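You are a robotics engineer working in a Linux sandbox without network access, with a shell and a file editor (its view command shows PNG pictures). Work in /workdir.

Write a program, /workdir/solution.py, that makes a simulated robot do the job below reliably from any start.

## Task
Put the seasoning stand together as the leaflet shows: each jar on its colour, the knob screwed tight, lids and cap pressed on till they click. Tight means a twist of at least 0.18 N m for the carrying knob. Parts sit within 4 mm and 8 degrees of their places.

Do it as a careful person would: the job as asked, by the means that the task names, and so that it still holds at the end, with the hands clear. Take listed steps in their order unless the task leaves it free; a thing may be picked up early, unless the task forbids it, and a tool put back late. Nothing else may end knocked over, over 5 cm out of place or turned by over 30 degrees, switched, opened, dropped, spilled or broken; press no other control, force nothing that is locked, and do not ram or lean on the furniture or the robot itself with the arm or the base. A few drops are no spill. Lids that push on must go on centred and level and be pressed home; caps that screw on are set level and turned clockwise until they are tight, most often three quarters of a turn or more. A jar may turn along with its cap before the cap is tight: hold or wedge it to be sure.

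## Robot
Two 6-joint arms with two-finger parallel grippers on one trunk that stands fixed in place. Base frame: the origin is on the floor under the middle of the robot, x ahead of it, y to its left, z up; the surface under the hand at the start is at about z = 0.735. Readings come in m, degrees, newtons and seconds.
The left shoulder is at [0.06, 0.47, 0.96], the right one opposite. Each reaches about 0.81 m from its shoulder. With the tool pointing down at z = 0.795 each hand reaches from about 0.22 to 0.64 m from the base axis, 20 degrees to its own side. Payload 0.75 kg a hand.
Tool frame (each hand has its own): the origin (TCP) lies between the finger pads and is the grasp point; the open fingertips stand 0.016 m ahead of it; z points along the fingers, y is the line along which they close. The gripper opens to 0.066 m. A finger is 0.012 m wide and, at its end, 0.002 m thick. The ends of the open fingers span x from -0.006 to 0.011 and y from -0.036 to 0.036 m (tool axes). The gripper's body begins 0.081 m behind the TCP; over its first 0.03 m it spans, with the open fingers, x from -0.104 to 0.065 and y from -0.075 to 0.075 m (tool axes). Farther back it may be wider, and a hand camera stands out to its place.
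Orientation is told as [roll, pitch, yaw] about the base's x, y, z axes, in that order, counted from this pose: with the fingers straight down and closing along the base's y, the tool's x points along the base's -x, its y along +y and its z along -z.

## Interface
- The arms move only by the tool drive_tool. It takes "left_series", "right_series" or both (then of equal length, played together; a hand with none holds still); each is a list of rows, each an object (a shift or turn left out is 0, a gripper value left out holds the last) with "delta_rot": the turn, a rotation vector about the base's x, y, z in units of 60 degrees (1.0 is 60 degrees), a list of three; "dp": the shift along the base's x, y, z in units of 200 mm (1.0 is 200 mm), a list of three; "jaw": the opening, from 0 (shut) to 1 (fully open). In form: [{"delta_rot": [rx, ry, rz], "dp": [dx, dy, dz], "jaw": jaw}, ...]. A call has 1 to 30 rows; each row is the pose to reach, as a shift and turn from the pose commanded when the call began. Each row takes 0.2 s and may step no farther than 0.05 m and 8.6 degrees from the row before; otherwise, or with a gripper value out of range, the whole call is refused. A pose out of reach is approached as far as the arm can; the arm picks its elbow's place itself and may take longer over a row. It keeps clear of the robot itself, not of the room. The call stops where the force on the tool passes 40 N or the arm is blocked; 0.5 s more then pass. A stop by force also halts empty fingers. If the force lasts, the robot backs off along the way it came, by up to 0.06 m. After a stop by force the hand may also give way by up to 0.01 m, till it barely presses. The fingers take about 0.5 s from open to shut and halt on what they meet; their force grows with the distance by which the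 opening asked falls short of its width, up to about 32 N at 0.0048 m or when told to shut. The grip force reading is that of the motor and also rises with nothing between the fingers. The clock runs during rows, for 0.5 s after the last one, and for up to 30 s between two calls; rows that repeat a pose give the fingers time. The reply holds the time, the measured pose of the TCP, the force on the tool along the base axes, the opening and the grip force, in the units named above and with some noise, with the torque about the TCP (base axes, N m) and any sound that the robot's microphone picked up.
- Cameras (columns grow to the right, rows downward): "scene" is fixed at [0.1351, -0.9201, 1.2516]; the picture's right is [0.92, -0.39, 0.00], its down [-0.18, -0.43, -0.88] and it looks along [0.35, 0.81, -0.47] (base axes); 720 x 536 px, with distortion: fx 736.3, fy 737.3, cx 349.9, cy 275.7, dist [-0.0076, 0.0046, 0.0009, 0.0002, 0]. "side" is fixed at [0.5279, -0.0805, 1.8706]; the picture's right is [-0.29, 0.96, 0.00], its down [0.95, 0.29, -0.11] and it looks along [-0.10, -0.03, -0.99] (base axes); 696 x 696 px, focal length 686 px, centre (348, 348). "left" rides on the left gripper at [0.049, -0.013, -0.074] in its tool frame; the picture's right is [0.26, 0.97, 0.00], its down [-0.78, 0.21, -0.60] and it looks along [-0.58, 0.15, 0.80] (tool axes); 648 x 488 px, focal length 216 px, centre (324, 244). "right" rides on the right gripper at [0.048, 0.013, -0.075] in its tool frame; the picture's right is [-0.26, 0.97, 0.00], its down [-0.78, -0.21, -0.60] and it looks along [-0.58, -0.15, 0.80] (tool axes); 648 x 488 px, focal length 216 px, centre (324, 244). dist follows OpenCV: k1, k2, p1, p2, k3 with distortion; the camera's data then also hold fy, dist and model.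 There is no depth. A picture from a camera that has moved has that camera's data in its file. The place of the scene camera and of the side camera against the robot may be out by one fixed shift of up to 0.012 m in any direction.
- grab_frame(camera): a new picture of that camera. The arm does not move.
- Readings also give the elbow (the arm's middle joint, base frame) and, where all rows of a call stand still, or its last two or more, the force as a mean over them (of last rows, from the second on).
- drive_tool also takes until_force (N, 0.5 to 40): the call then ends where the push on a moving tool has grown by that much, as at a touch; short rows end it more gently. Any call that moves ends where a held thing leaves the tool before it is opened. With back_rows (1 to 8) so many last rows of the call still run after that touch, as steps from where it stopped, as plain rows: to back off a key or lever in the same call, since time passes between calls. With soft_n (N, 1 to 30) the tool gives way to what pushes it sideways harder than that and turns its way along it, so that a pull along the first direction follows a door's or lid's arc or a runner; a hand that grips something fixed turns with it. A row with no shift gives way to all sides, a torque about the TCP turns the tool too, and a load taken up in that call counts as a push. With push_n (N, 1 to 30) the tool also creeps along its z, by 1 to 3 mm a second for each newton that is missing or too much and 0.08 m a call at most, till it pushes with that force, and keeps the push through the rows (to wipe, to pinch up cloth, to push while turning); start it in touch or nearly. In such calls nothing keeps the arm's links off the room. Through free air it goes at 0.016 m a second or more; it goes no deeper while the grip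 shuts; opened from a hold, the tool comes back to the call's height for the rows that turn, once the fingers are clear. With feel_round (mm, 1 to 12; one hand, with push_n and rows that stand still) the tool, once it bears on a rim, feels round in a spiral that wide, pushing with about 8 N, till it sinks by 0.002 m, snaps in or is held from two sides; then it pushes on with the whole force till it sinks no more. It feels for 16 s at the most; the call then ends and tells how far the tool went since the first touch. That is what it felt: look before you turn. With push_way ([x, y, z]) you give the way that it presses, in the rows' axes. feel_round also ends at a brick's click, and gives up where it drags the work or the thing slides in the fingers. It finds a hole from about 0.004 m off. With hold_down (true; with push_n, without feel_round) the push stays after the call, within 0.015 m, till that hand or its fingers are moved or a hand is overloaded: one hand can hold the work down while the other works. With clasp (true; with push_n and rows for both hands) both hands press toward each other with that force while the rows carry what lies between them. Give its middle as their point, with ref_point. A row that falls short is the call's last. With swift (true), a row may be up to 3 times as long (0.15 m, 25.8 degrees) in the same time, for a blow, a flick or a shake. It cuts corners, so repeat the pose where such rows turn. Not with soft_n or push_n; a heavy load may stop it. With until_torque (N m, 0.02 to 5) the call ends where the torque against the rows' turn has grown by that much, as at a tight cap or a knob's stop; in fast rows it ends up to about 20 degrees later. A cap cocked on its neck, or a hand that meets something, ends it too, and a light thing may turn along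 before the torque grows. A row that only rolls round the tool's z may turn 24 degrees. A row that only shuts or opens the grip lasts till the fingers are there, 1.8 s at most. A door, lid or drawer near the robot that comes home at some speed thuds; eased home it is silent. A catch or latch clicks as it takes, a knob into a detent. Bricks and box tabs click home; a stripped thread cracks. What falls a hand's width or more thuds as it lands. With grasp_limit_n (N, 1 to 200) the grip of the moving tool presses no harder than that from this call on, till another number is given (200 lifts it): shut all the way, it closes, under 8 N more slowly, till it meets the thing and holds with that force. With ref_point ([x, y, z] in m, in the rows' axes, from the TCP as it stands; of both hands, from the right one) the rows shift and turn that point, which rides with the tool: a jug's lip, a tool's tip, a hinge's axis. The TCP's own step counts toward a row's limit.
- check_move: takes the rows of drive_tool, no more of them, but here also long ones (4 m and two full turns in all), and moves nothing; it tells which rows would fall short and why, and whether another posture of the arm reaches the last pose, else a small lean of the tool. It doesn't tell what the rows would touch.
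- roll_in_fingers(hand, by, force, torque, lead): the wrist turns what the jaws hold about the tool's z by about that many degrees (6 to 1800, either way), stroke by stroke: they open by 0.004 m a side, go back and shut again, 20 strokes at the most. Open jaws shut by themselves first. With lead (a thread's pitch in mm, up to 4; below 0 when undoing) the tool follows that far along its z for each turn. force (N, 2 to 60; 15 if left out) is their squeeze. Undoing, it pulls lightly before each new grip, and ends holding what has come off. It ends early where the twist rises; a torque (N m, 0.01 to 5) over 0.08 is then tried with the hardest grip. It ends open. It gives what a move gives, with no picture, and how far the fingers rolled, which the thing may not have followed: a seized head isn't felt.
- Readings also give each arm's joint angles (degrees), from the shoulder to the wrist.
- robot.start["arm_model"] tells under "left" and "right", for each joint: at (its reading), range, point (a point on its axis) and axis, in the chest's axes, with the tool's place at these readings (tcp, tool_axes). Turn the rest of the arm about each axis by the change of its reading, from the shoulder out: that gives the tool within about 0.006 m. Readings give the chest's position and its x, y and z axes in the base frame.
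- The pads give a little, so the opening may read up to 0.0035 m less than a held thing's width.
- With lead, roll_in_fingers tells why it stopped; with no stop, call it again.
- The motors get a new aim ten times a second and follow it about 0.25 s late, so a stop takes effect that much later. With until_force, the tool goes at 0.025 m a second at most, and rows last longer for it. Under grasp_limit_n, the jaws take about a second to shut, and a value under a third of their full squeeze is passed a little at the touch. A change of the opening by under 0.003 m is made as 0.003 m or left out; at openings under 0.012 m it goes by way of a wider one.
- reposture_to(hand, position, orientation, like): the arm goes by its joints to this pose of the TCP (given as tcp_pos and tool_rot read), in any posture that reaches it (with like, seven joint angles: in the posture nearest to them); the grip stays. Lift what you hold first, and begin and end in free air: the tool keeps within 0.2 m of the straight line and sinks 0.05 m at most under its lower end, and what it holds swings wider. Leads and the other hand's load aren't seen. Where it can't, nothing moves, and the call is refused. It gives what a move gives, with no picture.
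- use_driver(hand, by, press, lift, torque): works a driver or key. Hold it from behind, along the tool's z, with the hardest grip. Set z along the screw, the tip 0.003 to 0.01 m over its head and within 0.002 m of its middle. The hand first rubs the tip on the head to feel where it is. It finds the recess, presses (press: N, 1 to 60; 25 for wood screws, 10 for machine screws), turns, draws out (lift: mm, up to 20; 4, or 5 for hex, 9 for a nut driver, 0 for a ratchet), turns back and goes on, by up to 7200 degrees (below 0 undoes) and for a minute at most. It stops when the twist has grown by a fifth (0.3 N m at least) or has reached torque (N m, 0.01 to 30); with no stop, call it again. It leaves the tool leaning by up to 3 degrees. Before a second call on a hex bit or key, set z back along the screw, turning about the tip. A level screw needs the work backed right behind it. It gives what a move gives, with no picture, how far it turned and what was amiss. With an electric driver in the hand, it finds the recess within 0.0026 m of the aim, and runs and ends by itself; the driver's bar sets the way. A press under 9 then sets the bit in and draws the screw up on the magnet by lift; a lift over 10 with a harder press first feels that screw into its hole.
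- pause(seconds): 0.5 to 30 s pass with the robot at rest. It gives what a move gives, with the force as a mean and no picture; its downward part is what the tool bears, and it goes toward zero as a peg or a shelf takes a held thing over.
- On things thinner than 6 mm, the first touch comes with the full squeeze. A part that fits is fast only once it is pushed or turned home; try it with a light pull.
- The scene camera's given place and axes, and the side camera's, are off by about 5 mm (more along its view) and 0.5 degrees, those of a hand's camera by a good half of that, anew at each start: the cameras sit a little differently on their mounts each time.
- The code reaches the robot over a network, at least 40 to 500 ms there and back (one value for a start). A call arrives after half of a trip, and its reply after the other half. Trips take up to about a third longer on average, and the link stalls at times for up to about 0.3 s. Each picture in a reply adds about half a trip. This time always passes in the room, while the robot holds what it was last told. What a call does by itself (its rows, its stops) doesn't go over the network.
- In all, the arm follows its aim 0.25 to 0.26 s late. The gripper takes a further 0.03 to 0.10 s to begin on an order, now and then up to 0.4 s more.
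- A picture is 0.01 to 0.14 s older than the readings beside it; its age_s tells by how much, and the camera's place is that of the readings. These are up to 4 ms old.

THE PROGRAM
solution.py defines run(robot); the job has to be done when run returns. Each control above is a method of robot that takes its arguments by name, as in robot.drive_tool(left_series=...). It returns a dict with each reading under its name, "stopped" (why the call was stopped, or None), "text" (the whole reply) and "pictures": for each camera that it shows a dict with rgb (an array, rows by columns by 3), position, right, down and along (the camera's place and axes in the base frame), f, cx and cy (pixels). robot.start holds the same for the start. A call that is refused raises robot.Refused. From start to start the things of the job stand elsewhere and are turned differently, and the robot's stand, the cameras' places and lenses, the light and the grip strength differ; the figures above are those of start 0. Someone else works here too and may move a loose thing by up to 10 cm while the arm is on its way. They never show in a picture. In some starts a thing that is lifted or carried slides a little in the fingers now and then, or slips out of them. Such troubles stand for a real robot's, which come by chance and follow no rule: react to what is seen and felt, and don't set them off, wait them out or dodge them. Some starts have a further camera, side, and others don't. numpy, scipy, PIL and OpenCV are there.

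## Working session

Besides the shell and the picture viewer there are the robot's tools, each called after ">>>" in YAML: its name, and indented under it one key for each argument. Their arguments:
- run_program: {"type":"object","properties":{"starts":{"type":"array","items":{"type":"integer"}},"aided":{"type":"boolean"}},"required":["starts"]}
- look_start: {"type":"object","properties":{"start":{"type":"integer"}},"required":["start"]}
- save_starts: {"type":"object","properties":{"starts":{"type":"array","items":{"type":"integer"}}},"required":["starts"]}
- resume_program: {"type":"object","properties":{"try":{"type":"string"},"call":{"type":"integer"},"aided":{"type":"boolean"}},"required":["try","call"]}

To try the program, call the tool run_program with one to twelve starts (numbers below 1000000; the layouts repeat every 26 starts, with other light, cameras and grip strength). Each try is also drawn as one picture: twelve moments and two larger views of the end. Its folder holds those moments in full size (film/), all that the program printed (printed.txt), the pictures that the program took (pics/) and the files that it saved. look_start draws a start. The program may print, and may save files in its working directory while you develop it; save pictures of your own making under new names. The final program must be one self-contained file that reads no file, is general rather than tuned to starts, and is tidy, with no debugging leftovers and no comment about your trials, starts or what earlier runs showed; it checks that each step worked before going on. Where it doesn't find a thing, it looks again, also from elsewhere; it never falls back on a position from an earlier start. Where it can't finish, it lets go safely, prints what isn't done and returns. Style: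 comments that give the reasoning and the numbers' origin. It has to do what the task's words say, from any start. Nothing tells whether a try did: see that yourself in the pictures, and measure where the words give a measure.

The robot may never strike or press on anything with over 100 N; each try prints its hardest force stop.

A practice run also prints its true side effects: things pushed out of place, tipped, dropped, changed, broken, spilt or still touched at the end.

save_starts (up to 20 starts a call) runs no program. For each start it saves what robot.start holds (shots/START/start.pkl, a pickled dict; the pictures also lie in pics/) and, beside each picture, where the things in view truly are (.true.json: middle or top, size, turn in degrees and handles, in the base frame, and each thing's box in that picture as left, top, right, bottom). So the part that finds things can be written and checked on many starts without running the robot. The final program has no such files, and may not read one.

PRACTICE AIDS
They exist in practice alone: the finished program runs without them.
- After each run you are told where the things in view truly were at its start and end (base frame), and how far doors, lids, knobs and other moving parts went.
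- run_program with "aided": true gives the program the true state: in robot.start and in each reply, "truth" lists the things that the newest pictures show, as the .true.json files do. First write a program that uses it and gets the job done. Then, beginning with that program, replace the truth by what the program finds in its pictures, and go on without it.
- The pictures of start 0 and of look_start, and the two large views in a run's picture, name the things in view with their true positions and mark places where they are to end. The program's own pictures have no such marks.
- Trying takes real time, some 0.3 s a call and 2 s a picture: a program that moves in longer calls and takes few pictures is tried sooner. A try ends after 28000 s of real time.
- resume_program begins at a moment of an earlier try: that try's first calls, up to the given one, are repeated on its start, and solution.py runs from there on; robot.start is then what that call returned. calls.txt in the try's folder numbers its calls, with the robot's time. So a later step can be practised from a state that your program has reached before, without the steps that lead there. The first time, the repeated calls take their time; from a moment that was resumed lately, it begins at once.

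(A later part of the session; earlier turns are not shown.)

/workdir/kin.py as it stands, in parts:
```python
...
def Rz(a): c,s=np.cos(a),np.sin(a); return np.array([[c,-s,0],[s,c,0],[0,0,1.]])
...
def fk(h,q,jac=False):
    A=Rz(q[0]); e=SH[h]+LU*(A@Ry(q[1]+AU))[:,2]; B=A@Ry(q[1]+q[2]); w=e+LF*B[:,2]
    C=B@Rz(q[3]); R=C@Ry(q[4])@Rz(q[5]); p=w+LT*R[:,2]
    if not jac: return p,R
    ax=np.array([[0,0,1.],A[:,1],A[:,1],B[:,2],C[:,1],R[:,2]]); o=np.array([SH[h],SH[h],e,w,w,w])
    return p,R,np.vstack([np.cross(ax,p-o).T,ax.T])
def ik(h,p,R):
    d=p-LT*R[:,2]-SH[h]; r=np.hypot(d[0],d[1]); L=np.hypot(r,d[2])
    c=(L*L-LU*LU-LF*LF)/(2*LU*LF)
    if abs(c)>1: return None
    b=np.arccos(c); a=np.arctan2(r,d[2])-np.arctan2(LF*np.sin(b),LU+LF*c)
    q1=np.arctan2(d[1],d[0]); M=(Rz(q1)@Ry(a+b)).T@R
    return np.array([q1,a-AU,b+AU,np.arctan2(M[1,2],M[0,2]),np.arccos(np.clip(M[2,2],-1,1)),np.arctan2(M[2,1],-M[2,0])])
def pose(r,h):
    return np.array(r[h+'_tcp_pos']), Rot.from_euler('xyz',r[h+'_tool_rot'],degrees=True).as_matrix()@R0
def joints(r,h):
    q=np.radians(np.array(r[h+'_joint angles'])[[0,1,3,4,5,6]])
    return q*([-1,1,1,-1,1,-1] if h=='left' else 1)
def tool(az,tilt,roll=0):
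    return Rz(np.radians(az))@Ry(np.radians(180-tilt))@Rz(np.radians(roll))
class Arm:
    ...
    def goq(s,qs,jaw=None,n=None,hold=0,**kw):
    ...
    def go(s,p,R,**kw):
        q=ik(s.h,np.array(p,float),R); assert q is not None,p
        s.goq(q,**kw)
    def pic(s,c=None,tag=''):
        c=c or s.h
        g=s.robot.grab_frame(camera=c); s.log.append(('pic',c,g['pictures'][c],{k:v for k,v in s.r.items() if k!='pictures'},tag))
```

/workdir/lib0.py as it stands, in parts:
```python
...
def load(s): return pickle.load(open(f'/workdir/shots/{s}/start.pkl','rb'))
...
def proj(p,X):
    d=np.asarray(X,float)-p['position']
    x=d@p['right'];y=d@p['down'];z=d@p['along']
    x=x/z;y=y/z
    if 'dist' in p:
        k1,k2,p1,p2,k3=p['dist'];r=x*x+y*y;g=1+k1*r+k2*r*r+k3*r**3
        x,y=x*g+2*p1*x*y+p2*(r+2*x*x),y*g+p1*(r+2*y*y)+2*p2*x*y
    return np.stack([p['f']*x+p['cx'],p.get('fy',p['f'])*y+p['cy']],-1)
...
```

```bash
cd /workdir; ls -la --time-style=full-iso runs/005_start*/log.pkl runs/005_start*/solution.py; cat runs/005_start*/printed.txt; df -h . | tail -1; python3 -c "
from kin import *
np.set_printoptions(linewidth=200,suppress=True,precision=2)
for s in (0,20):
  L=pickle.load(open(f'runs/005_start{s}/log.pkl','rb'))
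  M=[l for l in L if l[0]=='move' and l[1]=='right']
  rows=[]
  for _,h,qc,r in M:
    q=ik(h,*pose(r,h)); J=fk(h,q,1)[2]; tau=J.T@np.r_[r[h+'_wrist_force'],r[h+'_moment']]
    rows.append(np.r_[np.degrees(qc-q),tau,np.degrees(q-joints(r,h)),np.degrees(qc)])
  rows=np.array(rows)
  print(s,'K',[round(np.polyfit(np.radians(rows[:,j]),rows[:,6+j],1)[0],1) for j in range(6)],[round(np.corrcoef(rows[:,j],rows[:,6+j])[0,1],3) for j in range(6)], rows[:,12:18].mean(0),rows[:,12:18].std(0))
  print(rows[(10 if s==0 else 22):-1,:12])
"
```

```text
-rw-r--r-- 1 agent agent 78712325 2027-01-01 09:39:56.315913782 +0000 runs/005_start0/log.pkl
-rw-r--r-- 1 agent agent     4499 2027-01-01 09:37:27.069222019 +0000 runs/005_start0/solution.py
-rw-r--r-- 1 agent agent 78712796 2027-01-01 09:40:24.435912581 +0000 runs/005_start20/log.pkl
-rw-r--r-- 1 agent agent     4499 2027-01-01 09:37:27.012764201 +0000 runs/005_start20/solution.py
-rw-r--r-- 1 agent agent 78712409 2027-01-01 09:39:53.679913894 +0000 runs/005_start8/log.pkl
-rw-r--r-- 1 agent agent     4499 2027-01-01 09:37:26.614203719 +0000 runs/005_start8/solution.py
/dev/vda        252G  2.0G   80G   3% /
0 K [np.float64(-22.4), np.float64(16.1), np.float64(-102.8), np.float64(-1.9), np.float64(60.0), np.float64(-5.3)] [np.float64(-0.249), np.float64(0.356), np.float64(-0.686), np.float64(-0.108), np.float64(0.323), np.float64(-0.521)] [ 0.01 -0.11  0.16 -0.01 -0.09  0.06] [0.03 0.05 0.08 0.05 0.06 0.07]
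[[-0.39  0.59 -1.9   0.41  0.75  0.1  -0.2  -0.11  1.64  0.08  1.91 -0.09]
 [-0.18 -0.71 -1.58 -0.07  1.28 -0.61 -0.15 -0.46 -3.27 -0.16 -2.86  0.09]
 [-0.21  0.65 -1.23  0.35  0.96  0.35  0.13 -1.19 -0.4  -0.13  0.15 -0.16]
 [ 0.55 -1.31 -0.23 -1.07 -0.12  0.76 -0.16  0.33 -2.42  0.12 -1.78  0.05]
 [ 0.18 -1.01 -0.84 -0.79  0.63  0.9  -0.11  0.33 -2.13 -0.09 -1.52 -0.06]
 [ 0.04 -0.68 -0.56  0.18  0.54  0.31 -0.28 -0.04 -2.37 -0.3  -1.71 -0.15]
 [ 0.01  1.55 -4.01 -0.56  1.81 -0.21 -0.07  1.13  2.2  -0.05  2.49  0.12]
 [ 0.3  -1.46 -0.98 -0.68  0.35 -0.03 -0.67 -1.31 -3.72 -0.09 -3.61  0.08]
 [ 0.11 -1.04 -0.59 -1.02  0.29  1.26 -0.41  0.31 -2.47 -0.19 -1.91 -0.16]
 [ 0.15  0.8  -2.45 -0.66  1.24  0.52 -0.24  1.75  3.64  0.02  2.87 -0.12]
 [ 0.05 -0.88 -1.01 -1.29  0.6   1.05  0.18  0.69 -2.1   0.03 -1.2   0.02]
 [ 0.16  0.46 -1.99 -0.44  0.81  0.31  0.43  0.73  3.    0.01  2.14  0.02]
 [ 0.09  1.04 -3.08 -0.67  1.7   0.77 -0.03  1.42  3.38  0.05  2.73 -0.06]
 [ 0.13 -1.23 -0.6  -0.77  0.41  1.05  0.29 -0.34 -3.18  0.06 -2.41 -0.07]
 [ 0.35 -1.09 -0.85 -0.33  0.8   0.5   0.06  0.49 -2.26 -0.08 -2.06 -0.08]
 [ 0.27 -0.88 -1.22 -0.55  0.89  0.44  0.32  0.21 -1.78  0.07 -1.55  0.03]
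 [ 0.39 -1.02 -1.1  -0.33  0.69  0.63 -0.57  0.83 -1.16 -0.29 -1.28 -0.1 ]
 [ 0.27 -1.06 -0.92 -0.15  0.87  0.53 -0.04 -0.03 -2.94 -0.08 -2.33 -0.08]
 [-0.18 -0.67 -1.28 -0.45  0.83  0.05  0.42 -0.34 -2.56  0.29 -1.8   0.13]
 [-0.14 -0.2  -1.73 -0.59  0.84 -0.18  0.66  0.89  0.91  0.35  0.43  0.12]
 [-0.09  0.36 -1.56 -0.56  0.53  0.02  0.25  0.01  1.32  0.19  1.13  0.11]
 [-0.05  0.85 -2.07 -0.53  1.06 -0.21  0.37 -0.35  1.53  0.27  1.39  0.13]
 [ 0.1   0.65 -1.93 -0.69  0.76  0.42  0.11  0.45  2.29  0.16  1.73  0.05]
 [-0.02  0.53 -1.83 -0.83  0.94  0.09 -0.01 -0.46  1.21  0.14  1.23  0.13]
 [ 0.02  0.71 -2.06 -0.88  0.85  0.35 -0.14  0.72  2.71  0.16  1.95  0.14]
 [-0.13  0.47 -1.64 -0.64  0.49 -0.11  0.05  0.52  2.26  0.22  1.69  0.13]
 [-0.09  0.51 -1.77 -0.72  0.36  0.13 -0.15  0.56  2.47  0.17  1.85  0.12]
 [-0.1   0.38 -1.58 -0.67  0.59 -0.03 -0.19  0.36  2.76  0.18  2.03  0.14]
 [-0.03  0.5  -1.78 -0.91  0.79  0.32  0.39  0.19  1.2   0.32  0.96  0.14]
 [ 0.02 -1.15 -1.02 -0.28  0.8   0.77 -0.03 -0.12 -2.92 -0.23 -2.34 -0.13]
 [ 0.03 -1.01 -1.15 -0.37  0.79  0.73  0.26  0.64 -1.98 -0.1  -1.86 -0.14]]
20 K [np.float64(-9.4), np.float64(31.4), np.float64(-91.8), np.float64(-4.1), np.float64(54.3), np.float64(-5.0)] [np.float64(-0.126), np.float64(0.59), np.float64(-0.689), np.float64(-0.202), np.float64(0.336), np.float64(-0.451)] [ 0.01 -0.11  0.15 -0.01 -0.08  0.05] [0.04 0.05 0.07 0.05 0.07 0.06]
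[[ 0.17  1.08 -2.86 -0.9   1.16  0.91  0.56  1.65  3.62  0.18  2.88 -0.08]
 [ 0.04 -1.3   0.03 -0.81 -0.34  1.1   0.1  -0.38 -3.3  -0.04 -2.52 -0.05]
 [ 0.44 -1.   -0.77 -0.57  0.56  1.01 -0.56 -1.04 -3.85 -0.3  -2.72 -0.11]
 [ 0.38 -0.82 -1.1  -0.47  0.88  0.7   0.21  0.43 -2.74 -0.12 -2.4  -0.18]
 [ 0.38 -0.88 -1.17 -0.36  1.03  0.65  0.06  0.26 -3.07 -0.09 -2.57 -0.16]
 [ 0.56 -0.98 -0.89 -0.64  0.73  0.86 -0.11 -0.25 -3.13 -0.11 -2.43 -0.05]
 [ 0.14 -0.48 -1.41 -0.79  0.51  0.41  0.09  0.39  0.09  0.05 -0.01 -0.  ]
 [-0.23 -0.   -1.28 -0.51  0.28 -0.01  0.55  0.94  2.24  0.32  1.47  0.12]
 [ 0.09  0.26 -1.15 -0.96  0.06  0.29  0.73  0.41  2.02  0.4   1.54  0.17]
 [-0.13  0.61 -1.66 -0.64  0.51 -0.05  0.01  0.66  1.47  0.16  0.99  0.13]
 [-0.06  0.72 -2.13 -0.7   0.69  0.36 -0.05  0.62  3.06  0.16  2.26  0.13]
 [-0.12  0.36 -1.55 -0.61  0.4   0.17  0.33  1.    3.57  0.26  2.47  0.08]
 [-0.12  0.43 -1.53 -0.54  0.26  0.05  0.18  0.78  2.93  0.21  2.1   0.11]
 [-0.14  0.55 -1.79 -0.52  0.35  0.1  -0.24  0.87  3.44  0.12  2.52  0.08]
 [ 0.13  0.39 -1.58 -1.    0.33  0.41 -0.09  0.51  2.67  0.09  2.01  0.09]
 [-0.06  0.36 -1.42 -0.56  0.66  0.33  0.45 -0.29  0.85  0.19  0.83  0.03]
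 [-0.04  0.44 -1.68 -0.85  0.56  0.39 -0.22  0.94  2.81  0.05  1.88  0.07]
 [ 0.28 -0.86 -1.44 -0.45  1.06  0.73  0.15  0.24 -2.25 -0.15 -1.95 -0.13]
 [ 0.29 -0.81 -1.43 -0.45  0.88  0.64  0.3  -0.27 -2.44 -0.05 -1.9  -0.1 ]]
```

```bash
cd /workdir; cat > an1.py <<'E'
from kin import *
from scipy.optimize import least_squares
np.set_printoptions(linewidth=200,suppress=True,precision=2)
for s,h in ((0,'right'),(0,'left'),(8,'right'),(8,'left'),(20,'right'),(20,'left')):
  L=pickle.load(open(f'runs/005_start{s}/log.pkl','rb'))
  M=[l for l in L if l[0]=='move' and l[1]==h]
  QC=np.array([m[2] for m in M]); Q=np.array([ik(h,*pose(m[3],h)) for m in M])
  dq=np.diff(Q,axis=0); 
  def res(x,full=False):
    out=[]
    for i in range(1,len(M)):
      p,R=fk(h,QC[i]); q=ik(h,p+x[:3],Rot.from_rotvec(x[3:6]).as_matrix()@R)
      if q is None: q=QC[i]
      e=q-Q[i]
      if full: out.append(np.r_[np.degrees(dq[i-1]),np.degrees(e)]);continue
      out.append(np.degrees(e-np.sign(dq[i-1])*x[6:12])*(np.abs(dq[i-1])>0.004))
    return np.array(out) if full else np.ravel(out)
  r=least_squares(res,np.zeros(12),loss='soft_l1',f_scale=0.2)
  print(s,h,r.x[:3]*1000,np.degrees(r.x[3:]),res(r.x).reshape(-1,6).std(0))
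  if (s,h)==(0,'right'): print(res(r.x,True))
E
python3 an1.py
```

```text
0 right [-2.31 -0.11 -6.03] [0.11 0.52 0.3  0.06 0.68 0.5  0.1  0.08 0.32] [0.17 0.36 0.6  0.42 0.47 0.33]
[[ 38.26  63.86 -65.85 -19.38 -15.29  44.72  -0.11   0.67  -1.26   0.71   0.19   0.17]
 [  1.76 -21.31  32.09  13.17  -6.22 -12.66   0.06  -0.71   0.25   0.81  -0.31  -0.96]
 [-12.89   1.66  -1.14  16.9   -4.68 -54.7    0.14   0.73  -0.55  -0.07  -0.41  -0.59]
 [ 24.14   1.97  -0.34 -27.76   0.38  76.32  -0.23   0.71  -0.68   0.92  -0.29  -0.21]
 [-18.81   4.98 -14.99  17.3    9.54 -51.66   0.03   0.68  -0.79   0.22   0.1   -0.61]
 [ 15.84  27.43 -49.07   1.37  34.83 -20.79   0.22  -0.54   1.2   -0.38  -0.99  -0.35]
 [-21.82 -46.91  83.78  25.83 -54.71 -40.77   0.34  -0.67   0.93  -0.22  -1.73  -0.15]
 [ -0.06  -0.17   2.8   -7.4   -7.07  11.14   0.28   0.11   0.04  -1.42  -0.72   1.63]
 [ 17.97  36.58 -68.38 -18.36  56.17   4.92   0.44  -0.33   0.88  -0.93  -1.31   0.57]
 [ -7.15   2.21   1.58 -17.76 -19.35  96.19  -0.41   0.25  -0.24   0.85  -0.31   0.04]
 [ -9.71  -9.8   14.54  10.92   2.86 -33.12  -0.21  -0.79  -0.35   0.34   0.47  -0.91]
 [  3.68   1.62   0.06   0.79   1.55  14.36  -0.23   0.67  -0.15   0.77   0.19   0.02]
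 [ 12.27 -10.64  23.93  14.64 -26.61 -67.08   0.52  -1.01   0.47  -0.27  -0.77  -0.  ]
 [-14.13  -0.71   1.48 -13.43  -3.09  35.34   0.13  -0.77  -0.12  -0.17   0.01   0.32]
 [  9.89  -6.71   9.18   0.27  11.17  11.83   0.02  -0.35   0.14   0.72  -0.2   -0.2 ]
 [ -3.21  39.03 -69.18   3.05  33.81 -28.7    0.01   0.03   0.15  -0.12  -0.52  -0.47]
 [  4.81  -6.73  14.33   6.71 -17.32 -24.97   0.28  -1.7    0.62  -0.11  -0.68  -0.49]
 [ -1.89 -24.84  44.22  -0.26 -14.61  16.03   0.1   -0.73   0.11  -0.43  -0.36   0.66]
 [ 12.68  16.16 -36.21 -11.     8.13  28.19   0.14   0.54  -0.89  -0.09   0.11   0.28]
 [-11.34 -17.96  49.36   4.49 -44.25 -15.55   0.01  -0.48  -0.49   0.04  -0.04  -0.19]
 [-13.82   8.88 -32.14   5.53  29.79  -2.24   0.1    0.49  -0.97   0.2    0.19  -0.26]
 [ 18.47  12.92 -15.7   -6.1   19.32  11.62   0.08   0.99  -1.86  -0.14   0.78   0.41]
 [ -2.01 -10.56  21.59  -1.46 -14.95   4.54   0.11  -1.02   0.17  -0.17  -0.32   0.57]
 [  0.78  -1.14   1.25   0.56   0.61   1.55   0.33  -0.87  -0.08   0.26   0.07   0.01]
 [  1.07  -1.2    1.37   1.22   0.92   1.06   0.26  -0.67  -0.45   0.05   0.14  -0.05]
 [  0.08  -0.06   0.08  -0.03   0.4    0.01   0.38  -0.8   -0.32   0.27  -0.06   0.14]
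 [  0.32  -0.16   0.03   0.02   0.02   0.3    0.26  -0.84  -0.15   0.45   0.12   0.03]
 [  0.05   0.01  -0.04  -0.1   -0.36   0.08  -0.19  -0.45  -0.5    0.15   0.08  -0.44]
 [ -0.54   0.03  -0.05  -0.36  -0.51  -0.27  -0.15   0.02  -0.95   0.01   0.1   -0.67]
 [ -0.55  -0.05  -0.66  -0.53  -0.19  -0.7   -0.1    0.57  -0.79   0.04  -0.21  -0.47]
 [ -0.54   0.01   0.    -0.53  -1.04  -0.27  -0.07   1.06  -1.29   0.07   0.33  -0.69]
 [ -0.65   0.7   -0.64  -0.34  -0.2   -1.13   0.08   0.85  -1.16  -0.09   0.04  -0.06]
 [ -0.37   0.62  -0.6   -0.36  -0.68  -0.17  -0.04   0.73  -1.06  -0.23   0.22  -0.38]
 [ -0.55   0.32  -0.27  -0.45  -0.41  -0.76  -0.     0.91  -1.29  -0.29   0.13  -0.12]
 [ -0.35   0.74  -0.92  -0.74  -0.14  -0.04  -0.15   0.67  -0.87  -0.05  -0.22  -0.58]
 [ -0.53   0.46  -0.37  -0.43  -0.37  -0.74  -0.12   0.71  -1.    -0.12  -0.35  -0.33]
 [ -0.19   0.33  -0.39  -0.24  -0.43  -0.04  -0.13   0.58  -0.81  -0.08  -0.12  -0.49]
 [ -0.27   0.08  -0.01   0.03  -0.4   -0.55  -0.05   0.7   -1.01  -0.32   0.08  -0.14]
 [  2.35  -0.75   1.65   1.77   2.39   1.95  -0.    -0.94  -0.25   0.32   0.07   0.29]
 [ -0.01  -0.14   0.12   0.09   0.01   0.04   0.01  -0.8   -0.37   0.23   0.06   0.26]
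 [-42.93 -60.87  53.68   2.27  20.35  -3.34  -0.21   0.2    1.6   -0.13  -0.97  -0.38]]
0 left [-1.7   1.56 -1.1 ] [-0.3   1.13 -0.38  0.17  0.64  0.37 -0.14 -0.05  0.12] [0.17 0.42 0.58 0.41 0.56 0.3 ]
8 right [-2.85  0.05 -5.39] [0.13 0.82 0.45 0.06 0.68 0.45 0.06 0.11 0.26] [0.14 0.42 0.66 0.36 0.57 0.29]
8 left [-2.75  2.07 -2.74] [-0.2   1.21 -0.35  0.13  0.61  0.24 -0.01 -0.03  0.24] [0.19 0.4  0.62 0.43 0.61 0.36]
20 right [-2.21 -0.72 -5.8 ] [0.01 0.61 0.29 0.11 0.71 0.62 0.02 0.25 0.29] [0.18 0.32 0.56 0.35 0.52 0.3 ]
20 left [-2.69  2.11 -1.92] [-0.12  1.18 -0.37  0.12  0.53  0.21 -0.12  0.06  0.14] [0.2  0.47 0.72 0.43 0.69 0.33]
```

```bash
cd /workdir; cat > exp.py <<'E'
def run(robot):
    log=[]
    A={h:Arm(robot,h,log) for h in('left','right')}
    A['left'].go([0.3,0.45,1.0],tool(0,0))
    c=robot.start['pictures']['scene']; a=A['right']
    z=c['down']/np.linalg.norm(c['down']); y=c['right']-z*(z@c['right']); y/=np.linalg.norm(y); R=np.array([np.cross(y,z),y,z]).T
    p=c['position']+0.5*c['along']+0.10*z
    for jaw in (1,0):
      for roll in ((-90,-45,0,90,135) if jaw else (90,0)):
        q=ik('right',p,R@Rz(np.radians(roll))); print(np.degrees(q))
        if abs(q[5])>3: continue
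        a.goq(q,jaw=jaw,hold=2); a.pic('scene',str(roll))
    a.go([0.3,-0.45,1.0],tool(0,0),jaw=1)
    # close views of leaflet and parts
    a.go([0.60,-0.22,0.9],tool(15,25)); a.pic()
    for p,az,t in (([0.46,-0.25,0.865],0,0),([0.45,-0.23,0.85],20,30),([0.56,-0.16,0.81],30,25),([0.60,-0.10,0.80],35,35),([0.56,-0.16,0.86],30,25),([0.40,-0.31,0.86],0,0),([0.36,-0.25,0.80],0,0),([0.36,-0.25,0.87],0,0)):
        a.go(p,tool(az,t),hold=1); a.pic()
    a.go([0.3,-0.45,1.0],tool(0,0),jaw=1)
    a=A['left']
    for p,az,t in (([0.42,0.23,0.89],0,0),([0.39,0.2,0.87],0,25),([0.39,0.2,0.87],-45,25),([0.42,0.2,0.91],-30,25),([0.5,0.15,0.9],-30,25),([0.58,0.07,0.85],-35,35),([0.5,0.15,0.9],-30,25)):
        a.go(p,tool(az,t),hold=1); a.pic()
    pickle.dump(log,open('log.pkl','wb'))
E
cat kin.py exp.py > solution.py
```

```text
(no output)
```

>>> run_program:
  starts: [0]
  aided: true

```text
start 0: the program ran to its end; ended at 68 s after 51 calls; force stops 0; side effects: none; picture: runs/006_start0/film.png
truly, at the start (base frame, m): bamboo spacer middle [0.375, -0.25, 0.745], turned -82.0 degrees; bamboo guard plate middle [0.595, 0.229, 0.763], turned -90.0 degrees; chilli jar middle [0.419, -0.31, 0.78], turned -52.0 degrees; sugar jar middle [0.405, -0.473, 0.78], turned 106.0 degrees; peanut jar middle [0.528, -0.311, 0.78], turned -90.0 degrees; pickle jar middle [0.524, -0.414, 0.78], turned -74.0 degrees; bamboo spoon middle [0.445, 0.319, 0.796], turned -90.0 degrees; bamboo spoon middle [0.445, 0.259, 0.796], turned -90.0 degrees; bamboo spoon middle [0.445, 0.199, 0.796], turned -90.0 degrees; bamboo spoon middle [0.445, 0.139, 0.796], turned -90.0 degrees; toothpick pot middle [0.61, 0.044, 0.78], turned -162.0 degrees; carrying knob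 middle [0.51, -0.231, 0.79], turned -90.0 degrees; jar lid middle [0.602, -0.13, 0.757], turned -179.0 degrees; jar lid middle [0.648, -0.24, 0.757], turned -89.0 degrees; jar lid middle [0.625, -0.311, 0.757], turned -90.0 degrees; jar lid middle [0.643, -0.468, 0.757], turned -154.0 degrees
truly, at the end (base frame, m): bamboo spacer middle [0.375, -0.25, 0.745], turned -82.0 degrees; bamboo guard plate middle [0.595, 0.229, 0.763], turned -90.0 degrees; chilli jar middle [0.419, -0.31, 0.78], turned -52.0 degrees; sugar jar middle [0.405, -0.473, 0.78], turned 106.0 degrees; peanut jar middle [0.528, -0.311, 0.78], turned -90.0 degrees; pickle jar middle [0.524, -0.414, 0.78], turned -74.0 degrees; bamboo spoon middle [0.445, 0.319, 0.796], turned -90.0 degrees; bamboo spoon middle [0.445, 0.259, 0.796], turned -90.0 degrees; bamboo spoon middle [0.445, 0.199, 0.796], turned -90.0 degrees; bamboo spoon middle [0.445, 0.139, 0.796], turned -90.0 degrees; toothpick pot middle [0.61, 0.044, 0.78], turned -162.0 degrees; carrying knob middle [0.562, -0.211, 0.76], turned -72.0 degrees; jar lid middle [0.602, -0.13, 0.757], turned -179.0 degrees; jar lid middle [0.648, -0.24, 0.757], turned -89.0 degrees; jar lid middle [0.625, -0.311, 0.757], turned -90.0 degrees; jar lid middle [0.643, -0.468, 0.757], turned -154.0 degrees
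[-5.58636953e-02 -9.07511294e+00  1.31218737e+02 -2.69782457e+01
  7.15662944e+01  3.47198228e+01]
[-5.58636953e-02 -9.07511294e+00  1.31218737e+02 -2.69782457e+01
  7.15662944e+01  7.97198228e+01]
[-5.58636953e-02 -9.07511294e+00  1.31218737e+02 -2.69782457e+01
  7.15662944e+01  1.24719823e+02]
[-5.58636953e-02 -9.07511294e+00  1.31218737e+02 -2.69782457e+01
  7.15662944e+01 -1.45280177e+02]
[-5.58636953e-02 -9.07511294e+00  1.31218737e+02 -2.69782457e+01
  7.15662944e+01 -1.00280177e+02]
[-5.58636953e-02 -9.07511294e+00  1.31218737e+02 -2.69782457e+01
  7.15662944e+01 -1.45280177e+02]
[-5.58636953e-02 -9.07511294e+00  1.31218737e+02 -2.69782457e+01
  7.15662944e+01  1.24719823e+02]
```

```bash
cd /workdir; cat > an2.py <<'E'
from kin import *; from lib0 import proj
import cv2
L=pickle.load(open('runs/006_start0/log.pkl','rb'))
P=[l for l in L if l[0]=='pic']
out=[]
for i in (0,2,4,6):
    _,c,p,r,tag=P[i]; t,R=pose(r,'right')
    # rectify onto the plane through the tool axis that faces the camera
    a=R.T@p['right']; a[2]=0; a/=np.linalg.norm(a); print(tag,a.round(2))
    us=np.arange(-0.12,0.12,0.0005); zs=np.arange(-0.24,0.04,0.0005)
    X=t+(us[None,:,None]*a+zs[:,None,None]*np.array([0,0,1.]))@R.T
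    uv=proj(p,X).astype(np.float32); im=cv2.remap(np.ascontiguousarray(p['rgb'][...,::-1]),uv[...,0],uv[...,1],cv2.INTER_CUBIC)
    im=(255*(im/255.)**0.55).astype(np.uint8)
    for k in range(0,480,40): im[:,k]=im[:,k]//2+np.array([0,0,127],np.uint8); cv2.putText(im,str((k-240)//2),(k+2,555),0,0.4,(0,255,255))
    for k in range(0,560,40): im[k]=im[k]//2+np.array([0,0,127],np.uint8); cv2.putText(im,str((k-480)//2),(2,k+12),0,0.4,(0,255,255))
    out.append(im)
cv2.imwrite('v/a.png',np.vstack([np.hstack(out[:2]),np.hstack(out[2:])]))
ims=[l[2]['rgb'][...,::-1] for l in P[7:]]
cv2.imwrite('v/b.png',np.vstack([np.hstack([ims[i] for i in r]) for r in ([0,2,4],[7,10,11],[12,13,14])]))
E
python3 an2.py
```

```text
-90 [-1.   -0.02  0.  ]
0 [-0.01  1.    0.  ]
135 [ 0.72 -0.7   0.  ]
0 [-0.01  1.    0.  ]
```

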